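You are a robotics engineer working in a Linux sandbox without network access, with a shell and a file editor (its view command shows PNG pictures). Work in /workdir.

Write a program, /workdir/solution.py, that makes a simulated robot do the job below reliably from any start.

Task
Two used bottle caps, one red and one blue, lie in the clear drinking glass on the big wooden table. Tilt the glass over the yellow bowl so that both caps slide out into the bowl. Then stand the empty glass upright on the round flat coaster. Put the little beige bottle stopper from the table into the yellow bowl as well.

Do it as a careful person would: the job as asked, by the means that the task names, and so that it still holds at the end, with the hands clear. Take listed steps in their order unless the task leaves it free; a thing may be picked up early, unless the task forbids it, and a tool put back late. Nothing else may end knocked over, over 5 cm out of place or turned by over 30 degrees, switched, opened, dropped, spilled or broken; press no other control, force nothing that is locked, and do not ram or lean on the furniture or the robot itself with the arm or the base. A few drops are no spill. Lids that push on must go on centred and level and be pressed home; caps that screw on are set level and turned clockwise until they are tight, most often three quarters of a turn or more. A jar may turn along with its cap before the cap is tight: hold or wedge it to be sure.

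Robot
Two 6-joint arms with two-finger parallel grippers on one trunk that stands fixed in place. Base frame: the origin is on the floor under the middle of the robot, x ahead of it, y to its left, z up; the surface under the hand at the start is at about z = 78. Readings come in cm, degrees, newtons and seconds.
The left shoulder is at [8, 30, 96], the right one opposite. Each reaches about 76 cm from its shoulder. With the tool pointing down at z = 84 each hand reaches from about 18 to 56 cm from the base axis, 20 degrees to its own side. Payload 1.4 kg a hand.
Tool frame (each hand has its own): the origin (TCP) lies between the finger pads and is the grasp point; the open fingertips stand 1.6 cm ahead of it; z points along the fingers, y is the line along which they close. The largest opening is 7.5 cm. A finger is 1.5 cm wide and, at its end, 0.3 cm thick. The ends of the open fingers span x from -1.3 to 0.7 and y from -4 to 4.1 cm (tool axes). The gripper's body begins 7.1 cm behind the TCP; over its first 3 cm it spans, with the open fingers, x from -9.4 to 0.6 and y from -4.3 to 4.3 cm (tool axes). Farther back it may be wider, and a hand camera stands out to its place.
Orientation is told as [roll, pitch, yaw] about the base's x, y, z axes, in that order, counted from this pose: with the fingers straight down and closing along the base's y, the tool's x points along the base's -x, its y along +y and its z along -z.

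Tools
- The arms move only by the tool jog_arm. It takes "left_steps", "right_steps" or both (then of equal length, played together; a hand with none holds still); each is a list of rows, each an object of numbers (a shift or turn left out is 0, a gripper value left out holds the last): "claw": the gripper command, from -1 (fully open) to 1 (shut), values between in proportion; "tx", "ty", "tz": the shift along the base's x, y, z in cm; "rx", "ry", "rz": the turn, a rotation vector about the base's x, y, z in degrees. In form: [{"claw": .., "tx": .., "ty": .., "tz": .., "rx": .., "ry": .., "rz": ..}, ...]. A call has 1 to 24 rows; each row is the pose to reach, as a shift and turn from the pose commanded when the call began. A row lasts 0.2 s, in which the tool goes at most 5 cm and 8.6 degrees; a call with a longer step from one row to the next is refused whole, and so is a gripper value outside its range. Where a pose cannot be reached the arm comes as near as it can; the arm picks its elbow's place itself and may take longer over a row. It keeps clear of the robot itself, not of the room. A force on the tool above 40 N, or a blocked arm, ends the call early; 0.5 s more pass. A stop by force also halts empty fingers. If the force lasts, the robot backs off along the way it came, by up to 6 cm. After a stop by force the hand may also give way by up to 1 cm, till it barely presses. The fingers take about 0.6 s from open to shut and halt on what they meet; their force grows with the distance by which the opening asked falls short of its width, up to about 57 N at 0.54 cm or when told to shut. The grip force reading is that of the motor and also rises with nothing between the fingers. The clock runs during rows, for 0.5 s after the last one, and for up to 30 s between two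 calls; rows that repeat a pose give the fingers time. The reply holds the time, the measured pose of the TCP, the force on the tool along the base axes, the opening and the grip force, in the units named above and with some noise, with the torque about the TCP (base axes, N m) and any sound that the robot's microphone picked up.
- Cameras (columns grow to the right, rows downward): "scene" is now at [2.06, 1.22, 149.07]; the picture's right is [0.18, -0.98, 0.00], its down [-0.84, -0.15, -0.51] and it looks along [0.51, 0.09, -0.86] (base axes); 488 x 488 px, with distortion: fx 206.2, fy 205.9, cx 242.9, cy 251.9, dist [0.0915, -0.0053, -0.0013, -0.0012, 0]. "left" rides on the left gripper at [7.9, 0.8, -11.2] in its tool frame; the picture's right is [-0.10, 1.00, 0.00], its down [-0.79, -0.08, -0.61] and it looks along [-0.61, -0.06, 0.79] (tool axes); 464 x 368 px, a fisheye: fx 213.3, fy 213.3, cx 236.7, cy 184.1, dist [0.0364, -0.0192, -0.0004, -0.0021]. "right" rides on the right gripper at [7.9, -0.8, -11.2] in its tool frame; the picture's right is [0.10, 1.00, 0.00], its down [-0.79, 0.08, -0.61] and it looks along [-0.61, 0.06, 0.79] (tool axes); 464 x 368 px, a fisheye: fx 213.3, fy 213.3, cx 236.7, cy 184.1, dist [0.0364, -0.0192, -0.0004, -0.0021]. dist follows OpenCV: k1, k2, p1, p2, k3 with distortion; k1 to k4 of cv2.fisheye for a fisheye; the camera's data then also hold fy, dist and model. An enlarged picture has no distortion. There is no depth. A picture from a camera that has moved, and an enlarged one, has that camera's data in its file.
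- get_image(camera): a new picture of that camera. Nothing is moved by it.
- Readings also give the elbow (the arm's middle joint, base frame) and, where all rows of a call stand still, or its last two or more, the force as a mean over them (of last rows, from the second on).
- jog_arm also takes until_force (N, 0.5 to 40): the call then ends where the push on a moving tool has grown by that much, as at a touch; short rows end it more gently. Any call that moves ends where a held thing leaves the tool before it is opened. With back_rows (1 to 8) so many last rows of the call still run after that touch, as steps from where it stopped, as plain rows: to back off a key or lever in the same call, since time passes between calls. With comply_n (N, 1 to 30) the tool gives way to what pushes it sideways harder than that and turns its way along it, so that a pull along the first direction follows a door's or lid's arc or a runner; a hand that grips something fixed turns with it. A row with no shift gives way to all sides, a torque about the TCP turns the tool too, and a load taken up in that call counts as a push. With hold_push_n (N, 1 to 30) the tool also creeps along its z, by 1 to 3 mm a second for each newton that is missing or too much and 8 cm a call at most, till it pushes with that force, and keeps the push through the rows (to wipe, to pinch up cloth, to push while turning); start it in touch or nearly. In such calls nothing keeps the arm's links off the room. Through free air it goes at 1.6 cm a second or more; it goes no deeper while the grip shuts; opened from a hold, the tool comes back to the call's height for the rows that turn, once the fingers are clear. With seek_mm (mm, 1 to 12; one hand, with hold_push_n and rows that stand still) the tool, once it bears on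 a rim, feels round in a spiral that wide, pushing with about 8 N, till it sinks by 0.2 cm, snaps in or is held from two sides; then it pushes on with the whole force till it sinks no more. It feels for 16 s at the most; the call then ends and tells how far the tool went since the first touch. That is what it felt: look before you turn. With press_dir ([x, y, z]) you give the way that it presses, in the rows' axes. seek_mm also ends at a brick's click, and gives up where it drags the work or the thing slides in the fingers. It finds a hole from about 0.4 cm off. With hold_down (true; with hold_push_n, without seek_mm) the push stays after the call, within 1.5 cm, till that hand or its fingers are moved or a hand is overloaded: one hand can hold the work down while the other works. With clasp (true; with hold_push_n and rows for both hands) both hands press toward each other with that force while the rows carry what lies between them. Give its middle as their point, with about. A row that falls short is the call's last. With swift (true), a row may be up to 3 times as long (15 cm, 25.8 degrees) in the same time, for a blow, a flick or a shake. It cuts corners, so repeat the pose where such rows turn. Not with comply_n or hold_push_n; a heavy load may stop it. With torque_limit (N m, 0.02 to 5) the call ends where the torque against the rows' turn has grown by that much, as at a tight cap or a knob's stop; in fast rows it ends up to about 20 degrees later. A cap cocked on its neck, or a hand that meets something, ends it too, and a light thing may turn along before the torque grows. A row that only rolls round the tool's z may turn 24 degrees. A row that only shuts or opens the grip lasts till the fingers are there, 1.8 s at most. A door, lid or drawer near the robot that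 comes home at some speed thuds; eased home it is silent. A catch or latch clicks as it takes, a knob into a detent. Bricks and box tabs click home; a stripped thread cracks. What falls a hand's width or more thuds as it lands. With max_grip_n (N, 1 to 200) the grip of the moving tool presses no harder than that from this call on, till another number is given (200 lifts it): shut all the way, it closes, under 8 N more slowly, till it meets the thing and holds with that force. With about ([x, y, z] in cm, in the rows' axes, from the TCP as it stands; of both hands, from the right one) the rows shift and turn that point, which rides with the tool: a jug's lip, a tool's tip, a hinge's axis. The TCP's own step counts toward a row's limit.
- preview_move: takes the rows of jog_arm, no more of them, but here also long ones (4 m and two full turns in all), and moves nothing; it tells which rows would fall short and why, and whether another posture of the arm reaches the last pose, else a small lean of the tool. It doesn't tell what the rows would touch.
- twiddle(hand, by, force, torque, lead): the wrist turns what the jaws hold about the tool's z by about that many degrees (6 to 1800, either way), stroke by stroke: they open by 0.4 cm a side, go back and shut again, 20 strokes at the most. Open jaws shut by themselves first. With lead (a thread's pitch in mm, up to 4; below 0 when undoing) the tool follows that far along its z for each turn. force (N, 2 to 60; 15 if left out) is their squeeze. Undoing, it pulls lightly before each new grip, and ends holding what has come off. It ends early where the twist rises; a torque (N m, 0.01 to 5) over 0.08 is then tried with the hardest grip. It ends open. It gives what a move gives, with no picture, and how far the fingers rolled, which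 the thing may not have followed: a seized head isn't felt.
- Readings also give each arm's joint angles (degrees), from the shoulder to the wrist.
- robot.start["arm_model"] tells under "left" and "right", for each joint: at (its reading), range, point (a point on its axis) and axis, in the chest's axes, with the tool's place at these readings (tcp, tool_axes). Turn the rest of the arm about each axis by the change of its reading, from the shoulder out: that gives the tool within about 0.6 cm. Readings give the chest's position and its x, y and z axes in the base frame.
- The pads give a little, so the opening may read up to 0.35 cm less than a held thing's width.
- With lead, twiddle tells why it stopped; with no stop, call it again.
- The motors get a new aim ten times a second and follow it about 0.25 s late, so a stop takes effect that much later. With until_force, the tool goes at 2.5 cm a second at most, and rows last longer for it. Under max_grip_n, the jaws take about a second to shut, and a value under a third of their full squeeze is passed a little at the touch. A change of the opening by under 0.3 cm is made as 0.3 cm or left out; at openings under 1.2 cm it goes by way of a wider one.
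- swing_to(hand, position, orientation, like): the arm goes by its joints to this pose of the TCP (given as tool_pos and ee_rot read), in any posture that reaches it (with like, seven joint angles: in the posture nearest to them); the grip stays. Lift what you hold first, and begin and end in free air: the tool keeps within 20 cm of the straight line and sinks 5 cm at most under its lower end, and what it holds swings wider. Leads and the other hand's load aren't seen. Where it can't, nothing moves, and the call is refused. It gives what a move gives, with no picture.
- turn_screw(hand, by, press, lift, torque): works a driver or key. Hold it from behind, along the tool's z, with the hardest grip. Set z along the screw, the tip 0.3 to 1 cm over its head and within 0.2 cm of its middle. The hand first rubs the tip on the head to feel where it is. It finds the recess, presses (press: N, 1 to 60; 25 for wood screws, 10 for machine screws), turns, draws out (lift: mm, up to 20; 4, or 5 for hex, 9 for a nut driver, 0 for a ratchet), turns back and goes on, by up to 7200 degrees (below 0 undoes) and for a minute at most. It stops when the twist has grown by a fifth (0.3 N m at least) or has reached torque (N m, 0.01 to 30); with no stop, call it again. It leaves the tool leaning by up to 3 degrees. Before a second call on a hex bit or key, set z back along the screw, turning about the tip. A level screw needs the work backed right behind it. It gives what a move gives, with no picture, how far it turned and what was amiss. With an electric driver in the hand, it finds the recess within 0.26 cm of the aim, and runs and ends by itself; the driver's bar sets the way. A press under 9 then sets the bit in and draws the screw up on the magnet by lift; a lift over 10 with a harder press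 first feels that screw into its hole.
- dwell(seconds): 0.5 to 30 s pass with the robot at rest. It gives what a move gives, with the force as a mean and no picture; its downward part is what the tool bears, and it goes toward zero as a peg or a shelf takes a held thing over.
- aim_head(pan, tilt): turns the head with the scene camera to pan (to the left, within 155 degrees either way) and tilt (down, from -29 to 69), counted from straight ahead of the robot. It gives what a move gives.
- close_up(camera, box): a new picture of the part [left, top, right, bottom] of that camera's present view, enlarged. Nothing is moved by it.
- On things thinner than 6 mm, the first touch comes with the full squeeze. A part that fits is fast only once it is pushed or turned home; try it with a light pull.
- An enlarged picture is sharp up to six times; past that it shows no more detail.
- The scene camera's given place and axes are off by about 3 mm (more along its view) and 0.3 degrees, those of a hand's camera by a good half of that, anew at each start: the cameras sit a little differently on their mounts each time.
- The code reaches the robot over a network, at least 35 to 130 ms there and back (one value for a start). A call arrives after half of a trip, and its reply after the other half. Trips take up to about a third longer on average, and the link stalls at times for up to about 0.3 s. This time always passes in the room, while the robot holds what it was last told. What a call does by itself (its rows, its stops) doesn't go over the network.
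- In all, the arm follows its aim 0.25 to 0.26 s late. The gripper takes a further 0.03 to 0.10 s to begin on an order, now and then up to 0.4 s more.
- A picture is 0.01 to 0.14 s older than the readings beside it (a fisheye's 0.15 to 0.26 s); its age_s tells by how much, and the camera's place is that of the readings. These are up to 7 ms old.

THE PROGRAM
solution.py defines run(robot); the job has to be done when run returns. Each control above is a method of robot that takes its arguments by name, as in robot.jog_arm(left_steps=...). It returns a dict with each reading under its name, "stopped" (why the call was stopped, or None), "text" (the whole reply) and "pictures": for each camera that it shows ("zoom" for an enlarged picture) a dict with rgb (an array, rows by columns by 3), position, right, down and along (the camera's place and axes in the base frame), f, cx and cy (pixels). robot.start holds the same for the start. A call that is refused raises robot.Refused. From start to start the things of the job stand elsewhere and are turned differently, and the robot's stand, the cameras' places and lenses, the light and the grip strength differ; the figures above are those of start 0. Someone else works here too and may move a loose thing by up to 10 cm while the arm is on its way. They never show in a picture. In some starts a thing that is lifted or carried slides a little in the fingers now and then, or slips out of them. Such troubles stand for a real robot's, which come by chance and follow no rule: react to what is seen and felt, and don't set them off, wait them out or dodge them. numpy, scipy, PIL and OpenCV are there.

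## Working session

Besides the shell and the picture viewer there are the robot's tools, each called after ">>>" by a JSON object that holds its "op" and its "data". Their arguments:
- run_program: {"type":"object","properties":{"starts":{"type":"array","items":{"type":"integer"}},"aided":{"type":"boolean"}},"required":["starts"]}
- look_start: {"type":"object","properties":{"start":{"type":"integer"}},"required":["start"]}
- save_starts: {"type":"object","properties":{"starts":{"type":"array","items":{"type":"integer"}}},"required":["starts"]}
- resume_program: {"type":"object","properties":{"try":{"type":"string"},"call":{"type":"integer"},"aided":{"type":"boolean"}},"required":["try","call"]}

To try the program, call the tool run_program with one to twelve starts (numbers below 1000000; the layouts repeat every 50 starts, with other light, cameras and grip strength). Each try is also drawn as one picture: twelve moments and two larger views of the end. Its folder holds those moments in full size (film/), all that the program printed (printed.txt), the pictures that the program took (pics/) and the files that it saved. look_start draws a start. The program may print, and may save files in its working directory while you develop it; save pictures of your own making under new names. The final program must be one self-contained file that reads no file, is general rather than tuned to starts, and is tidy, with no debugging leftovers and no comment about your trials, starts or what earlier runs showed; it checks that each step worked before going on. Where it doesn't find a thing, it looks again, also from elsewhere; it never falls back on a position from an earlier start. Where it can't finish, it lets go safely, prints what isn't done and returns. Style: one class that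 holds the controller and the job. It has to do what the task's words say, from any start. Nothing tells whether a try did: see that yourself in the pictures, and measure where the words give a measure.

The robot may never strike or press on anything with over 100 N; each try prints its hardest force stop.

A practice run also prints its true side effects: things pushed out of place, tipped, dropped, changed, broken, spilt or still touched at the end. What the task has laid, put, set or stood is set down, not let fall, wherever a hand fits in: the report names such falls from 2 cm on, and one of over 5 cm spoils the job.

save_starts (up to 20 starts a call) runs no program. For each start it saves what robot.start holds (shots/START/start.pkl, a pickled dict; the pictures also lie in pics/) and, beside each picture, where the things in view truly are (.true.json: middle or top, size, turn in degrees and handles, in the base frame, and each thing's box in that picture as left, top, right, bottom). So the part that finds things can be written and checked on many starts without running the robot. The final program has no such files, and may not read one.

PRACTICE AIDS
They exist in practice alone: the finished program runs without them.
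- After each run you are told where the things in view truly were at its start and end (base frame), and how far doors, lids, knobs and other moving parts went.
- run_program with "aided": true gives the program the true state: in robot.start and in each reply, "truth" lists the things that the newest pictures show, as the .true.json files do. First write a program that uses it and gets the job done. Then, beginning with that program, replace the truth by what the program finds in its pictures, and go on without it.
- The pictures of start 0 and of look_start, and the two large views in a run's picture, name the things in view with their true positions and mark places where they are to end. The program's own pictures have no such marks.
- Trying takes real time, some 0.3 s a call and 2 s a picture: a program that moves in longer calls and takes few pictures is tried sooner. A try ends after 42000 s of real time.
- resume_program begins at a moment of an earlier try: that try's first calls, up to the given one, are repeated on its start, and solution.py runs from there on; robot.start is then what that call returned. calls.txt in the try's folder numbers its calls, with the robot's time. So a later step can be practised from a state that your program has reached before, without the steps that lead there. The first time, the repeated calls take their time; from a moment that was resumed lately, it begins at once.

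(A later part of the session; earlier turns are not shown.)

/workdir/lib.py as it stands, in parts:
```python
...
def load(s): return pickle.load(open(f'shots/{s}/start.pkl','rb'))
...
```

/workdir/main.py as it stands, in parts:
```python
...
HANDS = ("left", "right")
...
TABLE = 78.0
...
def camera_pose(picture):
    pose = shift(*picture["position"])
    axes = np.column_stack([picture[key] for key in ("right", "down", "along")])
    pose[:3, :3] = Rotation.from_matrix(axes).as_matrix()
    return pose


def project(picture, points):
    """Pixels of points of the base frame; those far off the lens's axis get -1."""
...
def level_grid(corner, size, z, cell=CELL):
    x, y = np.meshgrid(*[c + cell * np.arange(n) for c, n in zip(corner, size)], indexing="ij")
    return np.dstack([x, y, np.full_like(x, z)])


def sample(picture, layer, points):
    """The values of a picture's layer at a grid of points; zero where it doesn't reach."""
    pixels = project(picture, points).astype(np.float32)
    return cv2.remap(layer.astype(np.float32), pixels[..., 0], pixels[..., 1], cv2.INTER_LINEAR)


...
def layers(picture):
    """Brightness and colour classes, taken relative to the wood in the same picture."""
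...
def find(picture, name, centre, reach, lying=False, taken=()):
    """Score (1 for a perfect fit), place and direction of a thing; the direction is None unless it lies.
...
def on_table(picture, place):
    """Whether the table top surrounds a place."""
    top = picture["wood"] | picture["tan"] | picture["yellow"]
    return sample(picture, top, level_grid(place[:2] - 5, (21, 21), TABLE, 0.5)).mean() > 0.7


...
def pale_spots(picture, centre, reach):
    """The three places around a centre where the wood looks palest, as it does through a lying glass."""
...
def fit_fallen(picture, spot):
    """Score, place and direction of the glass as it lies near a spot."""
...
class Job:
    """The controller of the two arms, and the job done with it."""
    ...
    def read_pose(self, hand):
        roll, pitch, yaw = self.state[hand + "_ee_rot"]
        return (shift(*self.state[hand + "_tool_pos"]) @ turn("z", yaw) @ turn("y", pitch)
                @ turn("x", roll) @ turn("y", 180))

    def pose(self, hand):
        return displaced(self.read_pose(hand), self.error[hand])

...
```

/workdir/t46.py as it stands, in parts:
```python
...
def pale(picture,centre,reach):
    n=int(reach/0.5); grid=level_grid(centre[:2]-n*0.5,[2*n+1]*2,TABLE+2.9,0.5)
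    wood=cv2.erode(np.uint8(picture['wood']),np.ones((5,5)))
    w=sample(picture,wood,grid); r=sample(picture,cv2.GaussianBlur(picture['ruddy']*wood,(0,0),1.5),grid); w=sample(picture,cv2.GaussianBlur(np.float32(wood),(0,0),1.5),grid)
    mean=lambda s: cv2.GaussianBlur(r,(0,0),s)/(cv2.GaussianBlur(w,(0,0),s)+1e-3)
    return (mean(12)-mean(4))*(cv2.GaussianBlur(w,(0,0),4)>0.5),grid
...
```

View /workdir/v/m1.png

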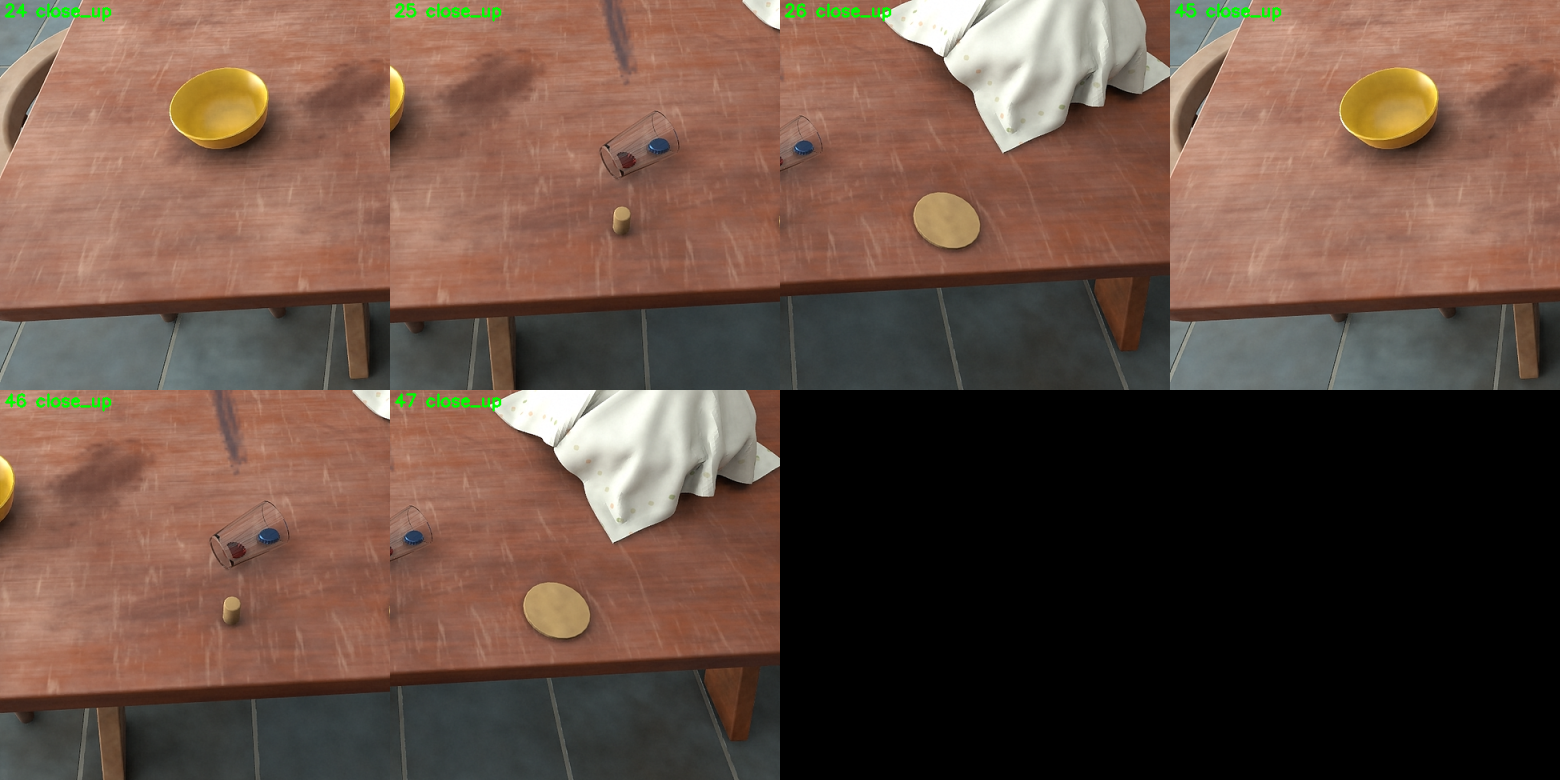

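View /workdir/v/m0.png

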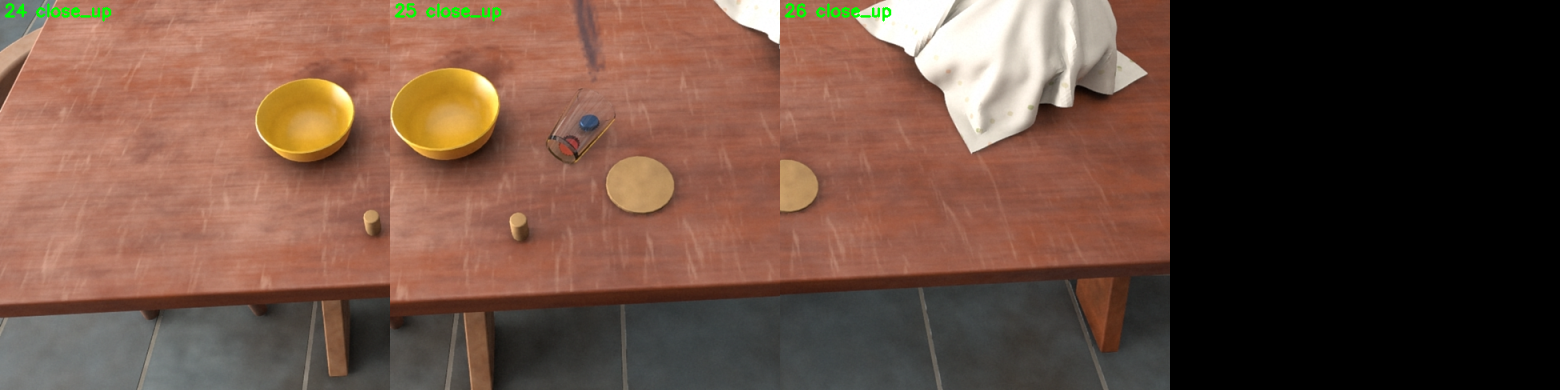

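```bash
cd /workdir; cat > t56.py <<'E'
"""collect pictures with a fallen glass (truth) and without"""
import sys,pickle,types,glob
from main import *
out=[]
for d in sorted(glob.glob('runs/01[6-9]_*')+glob.glob('runs/02*')):
    try: log=pickle.load(open(d+'/log.pkl','rb'))
    except Exception: continue
    J=Job(types.SimpleNamespace(start=log[0][1])); T={}; seen={}; off=None
    for k,(n,r,st) in enumerate(log[:-1]):
        for t in r.get('truth',[]): T[t['name'].split()[-1]]=t
        if 'glass' not in T or 'job' not in r: continue
        if off is None and 'glass' in r['job']['places']: off=np.r_[r['job']['places']['glass'][:2]-T['glass']['centre'][:2],0]
        g=T['glass']
        if off is None or any(r['job']['held'].values()) or g.get('tilt',0)<70 or not 80<g['centre'][2]<81.6: continue
        key=(tuple(np.round(np.array(g['centre'])/2)),n)
        if n=='close_up': p=r['pictures']['zoom']; p=dict(p,pose=camera_pose(p))
        elif n in HANDS:
            J.state=st; J.error=log[k+1][1]['job']['error']; p=r['pictures'][n]; p=dict(p,pose=camera_pose(p))
            p['pose']=J.pose(n)@np.linalg.inv(J.read_pose(n))@p['pose']
            if J.pose(n)[2,3]<95: continue
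        else: continue
        c=np.array(g['centre'])+off; px=project(p,c)
        if px.min()<40 or px[0]>p['rgb'].shape[1]-40 or px[1]>p['rgb'].shape[0]-40: continue
        seen[key]=seen.get(key,0)+1
        if seen[key]>(1 if n=='close_up' else 2): continue
        out.append(dict(run=d[5:],k=k,n=n,pic=p,c=c,centre=np.r_[J.pose(n)[:2,3],78] if n in HANDS else np.array([52.,min((32,0,-32),key=lambda y:np.linalg.norm(project(p,np.array([52.,y,78]))-244)),78])))
pickle.dump(out,open('fallen.pkl','wb')); print(len(out))
E
python t56.py; cat > t57.py <<'E'
import pickle,time
from main import *
np.set_printoptions(linewidth=200,suppress=True,precision=2)
for e in pickle.load(open('fallen.pkl','rb')):
    p=dict(e['pic'],**layers(e['pic'])); c=np.r_[e['c'][:2],78]
    s,pl,d=fit_fallen(p,c); spots=list(pale_spots(p,e['centre'],32))
    f=find(p,'fallen glass',e['centre'],32)
    print(e['run'],e['k'],e['n'][:5],f'true {s:.2f} off {np.linalg.norm(pl-c):.1f} | spots',np.array([np.linalg.norm(q-c) for q in spots]).round(0),f'| found {f[0]:.2f} off {np.linalg.norm(f[1]-c):.1f}')
E
time python t57.py
```

```text
191
Still running in the background as job /tmp/bash_jobs.1000/d783989c836c (pid 8037).
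```

```bash
cd /workdir; nproc; cat /tmp/bash_jobs.1000/d783989c836c/stderr; grep close /tmp/bash_jobs.1000/d783989c836c/stdout | sed 's/_start/ /; s/close //' | cut -c1-100; echo; grep -v close /tmp/bash_jobs.1000/d783989c836c/stdout | awk '{n++; if($5>0.29 && $7<2) t++; if($(NF-2)>0.29 && $NF<2) f++; if($(NF-2)>0.29 && $NF>=2) w++} END{print n,t,f,w}'
```

```text
2

real	19m7.855s
user	17m10.230s
sys	1m57.425s
016 162 30 true 0.35 off 0.1 | spots [ 1. 30.  5.] | found 0.36 off 0.1
016 163 30 true 0.47 off 0.1 | spots [1. 4. 6.] | found 0.47 off 0.1
016 164 30 true 0.39 off 0.1 | spots [ 0. 18. 23.] | found 0.39 off 0.2
016 165 31 true 0.37 off 0.1 | spots [ 1. 18. 32.] | found 0.34 off 0.2
016 165 100 true 0.38 off 0.1 | spots [ 1. 20.  4.] | found 0.39 off 0.1
016 166 30 true 0.39 off 0.2 | spots [ 1.  5. 30.] | found 0.38 off 0.1
016 167 30 true 0.41 off 0.3 | spots [ 2. 18. 31.] | found 0.40 off 0.4
017 168 28 true 0.40 off 0.2 | spots [ 2. 18. 18.] | found 0.41 off 0.1
017 169 26 true 0.39 off 0.0 | spots [ 1. 21. 19.] | found 0.38 off 0.1
017 170 30 true 0.30 off 0.3 | spots [ 0.  5. 30.] | found 0.31 off 0.2
017 172 28 true 0.27 off 0.2 | spots [ 3. 17. 21.] | found 0.27 off 0.1
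018 172 28 true 0.31 off 0.0 | spots [ 5. 16. 22.] | found 0.21 off 3.0
018 172 86 true 0.42 off 0.1 | spots [ 1.  4. 28.] | found 0.43 off 0.1
018 176 28 true 0.35 off 0.2 | spots [ 2. 17. 48.] | found 0.34 off 0.1
018 177 28 true 0.35 off 0.0 | spots [ 2.  3. 27.] | found 0.35 off 0.2
019 203 30 true 0.36 off 0.0 | spots [ 1. 31.  5.] | found 0.37 off 0.2
020 205 26 true 0.33 off 0.0 | spots [ 1.  5. 28.] | found 0.30 off 2.2
020 205 91 true 0.31 off 0.0 | spots [ 1. 23.  4.] | found 0.31 off 0.1
020 206 25 true 0.30 off 0.1 | spots [ 1. 28.  5.] | found 0.30 off 0.2
020 206 76 true 0.35 off 0.1 | spots [ 1.  4. 25.] | found 0.37 off 0.1
020 211 25 true 0.37 off 0.1 | spots [ 1. 31. 48.] | found 0.38 off 0.1
020 211 81 true 0.42 off 0.0 | spots [ 0. 17. 41.] | found 0.41 off 0.0
020 211 120 true 0.41 off 0.0 | spots [ 1.  4. 23.] | found 0.42 off 0.0
020 216 26 true 0.33 off 0.1 | spots [ 0. 31. 24.] | found 0.34 off 0.2
020 224 26 true 0.40 off 0.0 | spots [ 0.  5. 17.] | found 0.40 off 0.1
020 224 65 true 0.35 off 0.0 | spots [ 1.  5. 13.] | found 0.34 off 0.0
020 224 122 true 0.42 off 0.0 | spots [ 1. 22. 17.] | found 0.43 off 0.1
021 210 77 true 0.35 off 0.2 | spots [ 1. 25. 45.] | found 0.34 off 0.3
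022 205 26 true 0.34 off 0.1 | spots [ 0.  5. 28.] | found 0.32 off 0.3
022 205 442 true 0.35 off 0.1 | spots [ 1.  5. 30.] | found 0.35 off 0.1
022 205 498 true 0.32 off 0.0 | spots [ 1.  5. 30.] | found 0.32 off 0.1
022 205 825 true 0.27 off 0.1 | spots [ 1. 33.  6.] | found 0.27 off 0.2
022 206 25 true 0.27 off 0.7 | spots [ 1. 29.  4.] | found 0.27 off 0.8
022 206 202 true 0.34 off 0.0 | spots [ 3. 26.  3.] | found 0.34 off 0.1
022 211 25 true 0.27 off 0.2 | spots [ 0. 30. 47.] | found 0.28 off 0.3
022 216 26 true 0.39 off 0.1 | spots [ 0.  5. 30.] | found 0.39 off 0.1
022 224 26 true 0.38 off 0.0 | spots [ 0.  5. 17.] | found 0.38 off 0.1
022 224 82 true 0.35 off 0.0 | spots [ 0.  5. 17.] | found 0.35 off 0.1
022 224 120 true 0.37 off 0.3 | spots [ 1.  6. 26.] | found 0.37 off 0.3
022 224 207 true 0.36 off 0.2 | spots [2. 7. 3.] | found 0.37 off 0.2
022 224 262 true 0.29 off 0.3 | spots [ 1.  6. 30.] | found 0.28 off 0.3
022 224 391 true 0.41 off 0.2 | spots [2. 7. 3.] | found 0.41 off 0.2
022 224 503 true 0.28 off 0.3 | spots [1. 4. 6.] | found 0.28 off 0.3
022 224 560 true 0.31 off 2.2 | spots [ 0.  6. 15.] | found 0.25 off 0.7
awk: cmd. line:1: (FILENAME=- FNR=1) fatal: attempt to access field -1
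```

```bash
cd /workdir; grep -v close /tmp/bash_jobs.1000/d783989c836c/stdout | tail -n +2 | awk '{printf "%s/%s %s@%s>%s@%s; ", substr($1,10),$2,$5,$7,$(NF-2),$NF} END{print ""}'; cut -c1-300 runs/022_start206/trace.txt | grep -v "sight\|glass_slide" | sed -n '/^202/,$p' | head -50
```

```text
162/33 0.12@0.8>0.20@56.5; 162/35 0.17@0.3>0.19@30.6; 162/42 0.14@0.5>0.22@17.2; 162/44 0.17@0.1>0.17@0.2; 163/35 0.24@0.2>0.23@0.2; 163/37 0.22@0.3>0.22@0.4; 163/42 0.19@0.2>0.20@7.8; 164/33 0.24@0.4>0.25@0.5; 164/35 0.26@0.2>0.26@0.2; 164/44 0.18@0.2>0.22@18.1; 164/46 0.15@0.7>0.15@0.7; 165/34 0.18@0.6>0.19@0.6; 165/36 0.23@0.2>0.23@0.4; 165/43 0.27@0.0>0.27@0.1; 165/45 0.20@0.3>0.20@31.0; 165/103 0.22@0.9>0.18@67.3; 165/105 0.18@0.3>0.19@32.2; 165/112 0.24@0.1>0.23@0.3; 165/114 0.21@0.2>0.21@0.2; 166/35 0.28@0.2>0.28@0.2; 166/37 0.27@0.3>0.28@0.2; 166/42 0.23@0.8>0.23@1.0; 166/44 0.24@0.1>0.24@0.1; 167/33 0.23@0.3>0.23@0.4; 167/35 0.27@0.0>0.27@0.0; 167/44 0.21@0.3>0.21@0.2; 167/46 0.20@0.3>0.20@0.4; 169/29 0.25@0.2>0.25@0.2; 169/46 0.23@0.1>0.23@38.6; 170/33 0.14@0.8>0.19@71.5; 170/35 0.19@1.1>0.19@1.1; 170/42 0.17@0.5>0.15@0.3; 170/44 0.13@0.3>0.20@31.1; 172/31 0.18@0.5>0.24@41.7; 172/33 0.21@0.3>0.21@0.1; 172/40 0.17@0.6>0.20@4.9; 172/42 0.19@0.4>0.17@25.8; 172/31 0.34@0.3>0.34@0.4; 172/33 0.25@0.5>0.24@0.5; 172/40 0.16@0.3>0.24@8.7; 172/42 0.16@0.6>0.16@23.8; 203/33 0.16@0.3>0.17@1.7; 203/35 0.26@0.3>0.25@0.2; 203/44 0.23@0.2>0.23@0.3; 203/46 0.19@0.6>0.23@3.0; 205/29 0.12@0.4>0.17@50.4; 205/31 0.17@2.9>0.20@26.1; 205/38 0.16@0.1>0.18@21.0; 205/40 0.21@0.6>0.21@0.6; 205/94 0.12@0.4>0.14@3.3; 205/96 0.15@1.2>0.20@27.2; 205/103 0.14@0.5>0.19@29.5; 205/105 0.20@0.3>0.20@0.5; 206/28 0.14@0.3>0.21@45.8; 206/30 0.15@0.3>0.17@21.1; 206/37 0.13@0.4>0.22@17.5; 206/39 0.14@1.2>0.23@12.9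; 206/79 0.21@2.9>0.21@3.0; 206/81 0.24@0.3>0.25@0.5; 206/90 0.22@0.4>0.20@0.7; 206/140 0.24@0.4>0.24@0.4; 211/28 0.11@0.4>0.19@55.5; 211/30 0.16@0.5>0.18@31.0; 211/37 0.22@0.3>0.22@0.3; 211/39 0.15@0.4>0.17@2.6; 211/84 0.15@0.5>0.23@43.0; 211/86 0.19@0.2>0.20@27.3; 211/93 0.14@1.2>0.12@5.8; 211/95 0.19@0.3>0.21@14.1; 211/123 0.19@3.1>0.19@4.4; 211/125 0.18@0.5>0.21@30.7; 211/132 0.19@0.4>0.15@4.4; 211/134 0.14@0.3>0.18@33.8; 216/31 0.19@3.1>0.16@2.0; 216/33 0.24@3.4>0.17@0.5; 216/38 0.36@0.3>0.36@0.4; 216/40 0.32@0.1>0.32@0.2; 224/29 0.17@0.3>0.19@5.0; 224/31 0.16@0.8>0.23@28.3; 224/38 0.18@0.2>0.18@0.6; 224/40 0.23@0.5>0.22@0.4; 224/68 0.18@2.8>0.18@56.4; 224/70 0.17@0.4>0.25@27.4; 224/77 0.16@0.5>0.16@0.6; 224/79 0.21@0.3>0.21@0.3; 205/29 0.12@0.4>0.18@64.0; 205/31 0.13@0.3>0.19@25.8; 205/38 0.15@0.2>0.17@21.4; 205/40 0.23@0.7>0.22@0.6; 205/445 0.13@0.6>0.17@64.4; 205/447 0.15@0.6>0.19@25.9; 205/454 0.15@0.2>0.15@0.3; 205/456 0.22@0.9>0.22@0.9; 205/501 0.15@1.2>0.19@51.4; 205/503 0.13@0.8>0.21@23.4; 205/510 0.16@1.3>0.16@1.2; 205/512 0.19@0.2>0.22@22.0; 205/828 0.16@0.5>0.17@51.4; 205/830 0.19@0.5>0.21@25.2; 205/837 0.14@0.3>0.16@19.2; 205/839 0.18@0.9>0.19@20.5; 206/28 0.14@0.8>0.21@46.0; 206/30 0.18@0.3>0.18@20.4; 206/37 0.13@0.8>0.23@17.7; 206/39 0.17@0.0>0.23@15.5; 206/235 0.15@0.9>0.20@57.6; 206/237 0.24@0.2>0.25@0.3; 211/28 0.15@1.1>0.21@53.7; 211/30 0.17@0.7>0.21@28.8; 211/37 0.19@0.3>0.20@0.4; 211/39 0.19@0.1>0.22@21.6; 216/31 0.15@0.4>0.18@1.5; 216/33 0.17@0.0>0.18@5.7; 216/38 0.28@0.2>0.28@0.2; 216/40 0.29@0.2>0.30@0.2; 224/29 0.13@0.2>0.17@3.0; 224/31 0.17@0.3>0.26@29.1; 224/38 0.17@0.2>0.19@0.7; 224/40 0.23@0.1>0.23@0.2; 224/85 0.13@0.2>0.16@3.8; 224/87 0.16@0.6>0.24@28.3; 224/94 0.21@0.2>0.20@0.1; 224/96 0.24@0.1>0.24@0.2; 224/123 0.17@1.3>0.19@4.9; 224/125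 0.18@0.5>0.23@21.7; 224/132 0.16@0.8>0.16@0.7; 224/182 0.18@0.8>0.18@0.7; 224/210 0.17@0.7>0.21@4.4; 224/212 0.22@1.0>0.24@22.3; 224/219 0.17@0.4>0.16@1.8; 224/221 0.15@0.8>0.13@34.8; 224/265 0.12@0.6>0.22@51.9; 224/267 0.21@0.7>0.21@1.5; 224/274 0.13@0.6>0.13@3.1; 224/276 0.14@0.7>0.16@36.5; 224/394 0.13@0.6>0.17@5.1; 224/396 0.18@1.4>0.23@19.0; 224/403 0.13@1.1>0.13@1.2; 224/405 0.16@0.3>0.16@0.3; 224/506 0.18@1.3>0.19@5.0; 224/508 0.18@0.9>0.23@15.5; 224/515 0.12@0.6>0.14@2.5; 224/517 0.13@0.2>0.15@36.3; 224/564 0.18@1.9>0.18@1.7; 224/566 0.22@2.5>0.23@5.3; 224/573 0.12@0.2>0.15@26.0; 224/575 0.11@0.8>0.14@32.9; 
```

```bash
cd /workdir; cat > t58.py <<'E'
import pickle,time,glob,sys
import cv2; cv2.setNumThreads(1)
from main import *
np.set_printoptions(linewidth=200,suppress=True,precision=2)
def pale_map(picture, centre, reach):
    cells = int(2 * reach)
    grid = level_grid(centre[:2] - cells / 2, [2 * cells + 1] * 2, TABLE + 2.9, 0.5)
    wood = cv2.erode(np.float32(picture["wood"]), np.ones((5, 5)))
    ruddy, share = [sample(picture, cv2.GaussianBlur(a, (0, 0), 1.5), grid) for a in (picture["ruddy"] * wood, wood)]
    wide, narrow = [cv2.GaussianBlur(np.dstack([ruddy, share]), (0, 0), sigma) + 1e-4 for sigma in (12, 4)]
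    return grid,(wide[..., 0] / wide[..., 1] - narrow[..., 0] / narrow[..., 1]) * (narrow[..., 1] > 0.5)
items=[]
if sys.argv[1]=='0':
    items=[e for e in pickle.load(open('fallen.pkl','rb')) if e['n']=='close_up']
else:
    for d in sorted(glob.glob('runs/021_*'))+sorted(glob.glob('runs/019_*')):
        log=pickle.load(open(d+'/log.pkl','rb'))
        for (n,r,st),y in zip([l for l in log if l[0]=='close_up'][:3],(32,0,-32)):
            p=r['pictures']['zoom']; items.append(dict(run=d[5:],k=y,pic=dict(p,pose=camera_pose(p)),centre=np.array([52.,y,78]),c=np.array([0,0,0.]),g=np.array([t for t in log[0][1]['truth'] if 'glass' in t['name']][0]['centre'])))
res=[]
for e in items:
    p=dict(e['pic'],**layers(e['pic'])); c=np.r_[e['c'][:2],78]; grid,pale=pale_map(p,e['centre'],32)
    for spot in pale_spots(p,e['centre'],32):
        s,pl,d=fit_fallen(p,spot); k=np.linalg.norm(grid[...,:2]-spot[:2],axis=2).argmin()
        if 'g' in e and np.linalg.norm(pl[:2]-e['g'][:2])<10: continue
        res.append((e['run'],e['k'],s,pale.ravel()[k],np.linalg.norm(pl-c),on_table(p,pl),pl))
pickle.dump(res,open(f'fs{sys.argv[1]}.pkl','wb'))
E
(OMP_NUM_THREADS=1 OPENBLAS_NUM_THREADS=1 python t58.py 0 & OMP_NUM_THREADS=1 OPENBLAS_NUM_THREADS=1 python t58.py 1; wait); python - <<'E'
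import pickle,numpy as np
r=pickle.load(open('/workdir/fs0.pkl','rb'))+pickle.load(open('/workdir/fs1.pkl','rb'))
t=[x for x in r if x[4]<1.5]; f=[x for x in r if x[4]>8 and x[5]]
print('true',sorted((round(x[2],2),round(float(x[3]),3)) for x in t)[:25])
print('false',len(f),[(x[0][9:],round(x[2],2),round(float(x[3]),3),x[6][:2].round().tolist()) for x in sorted(f,key=lambda x:-x[2])[:16]])
print('false pale',sorted([(round(float(x[3]),3),round(x[2],2)) for x in f])[::-1][:12])
E
```

```text
true [(np.float64(0.25), 0.061), (np.float64(0.27), 0.056), (np.float64(0.27), 0.078), (np.float64(0.27), 0.084), (np.float64(0.28), 0.065), (np.float64(0.28), 0.069), (np.float64(0.28), 0.069), (np.float64(0.3), 0.083), (np.float64(0.31), 0.071), (np.float64(0.31), 0.091), (np.float64(0.32), 0.071), (np.float64(0.32), 0.072), (np.float64(0.34), 0.058), (np.float64(0.34), 0.071), (np.float64(0.34), 0.077), (np.float64(0.34), 0.079), (np.float64(0.34), 0.084), (np.float64(0.34), 0.087), (np.float64(0.35), 0.041), (np.float64(0.35), 0.062), (np.float64(0.35), 0.064), (np.float64(0.35), 0.073), (np.float64(0.36), 0.072), (np.float64(0.36), 0.113), (np.float64(0.37), 0.042)]
false 166 [('16', np.float64(0.28), 0.115, [73.0, 64.0]), ('109', np.float64(0.27), 0.09, [61.0, 62.0]), ('109', np.float64(0.26), 0.041, [42.0, -23.0]), ('207', np.float64(0.26), 0.092, [84.0, 65.0]), ('202', np.float64(0.26), 0.087, [57.0, 63.0]), ('164', np.float64(0.26), 0.039, [42.0, -17.0]), ('202', np.float64(0.26), 0.034, [37.0, -22.0]), ('200', np.float64(0.25), 0.039, [38.0, -17.0]), ('102', np.float64(0.25), 0.118, [77.0, 64.0]), ('67', np.float64(0.25), 0.037, [42.0, -17.0]), ('208', np.float64(0.25), 0.101, [57.0, 63.0]), ('113', np.float64(0.25), 0.035, [36.0, -18.0]), ('102', np.float64(0.24), 0.086,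 [57.0, 62.0]), ('208', np.float64(0.24), 0.061, [58.0, 64.0]), ('20', np.float64(0.24), 0.095, [85.0, 65.0]), ('205', np.float64(0.24), 0.045, [64.0, -9.0])]
false pale [(0.118, np.float64(0.25)), (0.115, np.float64(0.28)), (0.109, np.float64(0.22)), (0.104, np.float64(0.21)), (0.103, np.float64(0.24)), (0.101, np.float64(0.25)), (0.098, np.float64(0.22)), (0.095, np.float64(0.24)), (0.092, np.float64(0.26)), (0.092, np.float64(0.23)), (0.09, np.float64(0.27)), (0.087, np.float64(0.26))]
```

```bash
cd /workdir; cut -c1-250 runs/022_start206/trace.txt | grep -v "glass_slide" | awk '$1>=165' | head -64
```

```text
165    sight right -> pic True [0.41, 0.62, 0.05, -0.01, -2.57, 1.89] gap 7.49
166    survey -> None {fallen glass:[57.95, 1.35, 78.0],bowl:[59.44, 19.61, 78.0],coaster:[50.38, -7.22, 78.0],cork:[42.77, 8.81, 78.0],blue cap:[61.15, -0.19, 78.0],red cap:[57.23, 3.0, 78.0]}{'bowl': set(), 'glass': set()}{'fallen glass': np.float6
166    glass_on_coaster -> False 
166 >> take fallen glass fallen glass
166 >> approach left fallen glass fallen glass fn (above,before,close) 7.50
169    sight left -> pic True [-0.48, 0.53, 0.46, -0.06, -1.79, -0.65] gap 7.49
169    look left fallen glass -> ([58.3, 1.4, 78.0],-32.00) 
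171    sight left -> pic True [-0.52, 0.44, 0.43, -0.08, -1.7, -0.71] gap 7.49
171    look left fallen glass -> ([58.3, 1.35, 78.0],-32.00) 
173    sight left -> pic True [-0.69, 0.23, 0.4, -0.05, -1.71, -1.01] gap 7.49
173    look left fallen glass -> ([58.25, 1.35, 78.0],-30.00) 
175    sight left -> pic True [-0.67, 0.23, 0.41, -0.03, -1.71, -0.97] gap 7.49
175    look left fallen glass -> ([58.3, 1.35, 78.0],-32.00) 
178    sight left -> pic True [-0.62, 0.25, 0.46, -0.02, -1.77, -1.08] gap 7.49
178    align left P[57.92, 1.4, 81.27] 0.25 -> None [-0.06, 0.0, -0.04, 0.13, 0.09, 0.09]
180    truth ribbed glass [57.9, 1.1, 88.2] 86
180 >> set_aside left
180 >> put left None fn
180 >> approach left fallen glass None fn (above,over)
181    truth ribbed glass [39.9, 3.8, 89.6] 84
182    sight left -> pic True [0.67, 0.47, 0.39, -0.39, -2.44, -0.71] gap 6.08
183    truth ribbed glass [39.5, 0.5, 82.6] 84
184    sight left -> pic True [0.8, 0.63, 0.37, -0.47, -2.34, -0.53] gap 6.08
186    truth ribbed glass [39.8, -0.1, 83.0] 84
186    align left P[40.56, 0.9, 83.51] 0.30 -> None [0.25, -0.0, -0.06, 0.08, -0.55, 0.17]
187    truth ribbed glass [40.4, -0.5, 82.7] 84
188    truth ribbed glass [40.7, -0.8, 82.5] 84
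189    truth ribbed glass [40.5, -0.7, 82.1] 84
191    truth ribbed glass [40.4, -0.6, 81.5] 84
192    truth ribbed glass [40.5, -0.6, 81.1] 84
195    touch_down left P[41.28, 0.29, 81.2] 2.50 -> None [0.19, -0.16, 0.14, -0.37, -0.75, 0.0]
195 >> let_go left fallen glass 7.50
196    truth ribbed glass [40.6, -1.0, 80.9] 87
198 >> free_hands
198 >> survey
203    survey -> None {fallen glass:[40.9, -0.95, 78.0],bowl:[59.43, 19.61, 78.0],coaster:[50.38, -7.21, 78.0],cork:[42.77, 8.8, 78.0],red cap:[42.85, 0.66, 78.0],blue cap:[38.6, -3.38, 78.0]}{'bowl': set(), 'glass': set()}{'fallen glass': np.float64
203    glass_on_coaster -> False 
203 >> take fallen glass fallen glass
203 >> approach right fallen glass fallen glass fn (above,before,close) 7.50
206    sight right -> pic True [0.16, 0.94, 0.38, 0.08, -2.17, 1.56] gap 7.49
207    look right fallen glass -> None 
207 >> survey
212    survey -> None {fallen glass:[40.85, -0.95, 78.0],bowl:[59.44, 19.61, 78.0],coaster:[50.38, -7.21, 78.0],cork:[42.78, 8.82, 78.0],red cap:[42.83, 0.67, 78.0],blue cap:[38.59, -3.38, 78.0]}{'bowl': set(), 'glass': set()}{'fallen glass': np.floa
215    sight right -> pic True [0.18, 0.93, 0.41, 0.1, -2.14, 1.59] gap 7.49
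216    look right fallen glass -> ([37.2, 3.2, 78.0],58.00) 
218    sight right -> pic True [0.15, 1.12, -0.16, 0.54, -1.52, 1.9] gap 7.49
219    look right fallen glass -> ([36.15, 2.8, 78.0],86.00) 
221    sight right -> pic True [-0.12, 1.32, 0.07, 0.35, -1.97, 2.05] gap 7.49
221    look right fallen glass -> ([30.15, 17.35, 78.0],100.00) 
223    sight right -> pic True [-0.14, 1.28, -0.1, 0.47, -1.7, 1.82] gap 7.49
224    look right fallen glass -> None 
226    sight right -> pic True [-0.23, 1.28, -0.14, 0.46, -1.69, 1.94] gap 7.49
227    look right fallen glass -> None 
227 >> survey
233 >> search
235    sight left -> pic True [-0.44, 0.52, 0.64, 0.12, -2.33, -0.71] gap 7.49
237    sight left -> pic True [-0.26, 0.35, 0.55, -0.34, -2.23, -0.66] gap 7.49
238    survey -> None {fallen glass:[40.95, -0.95, 78.0],bowl:[59.43, 19.61, 78.0],coaster:[50.38, -7.22, 78.0],cork:[42.8, 8.83, 78.0],blue cap:[38.59, -3.38, 78.0],red cap:[42.75, 0.06, 78.0]}{'bowl': set(), 'glass': set()}{'fallen glass': np.float
241    sight right -> pic True [0.16, 0.93, 0.41, 0.04, -2.21, 1.54] gap 7.49
242    look right fallen glass -> ([36.1, 3.8, 78.0],54.00) 
244    sight right -> pic True [0.24, 0.96, -0.44, 0.98, -3.21, 2.16] gap 7.49
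244    look right fallen glass -> ([41.0, -1.0, 78.0],-132.00) 
246    sight right -> pic True [0.16, 0.95, 0.33, -0.02, -2.12, 1.67] gap 7.49
247    look right fallen glass -> ([37.95, 3.7, 78.0],58.00) 
```

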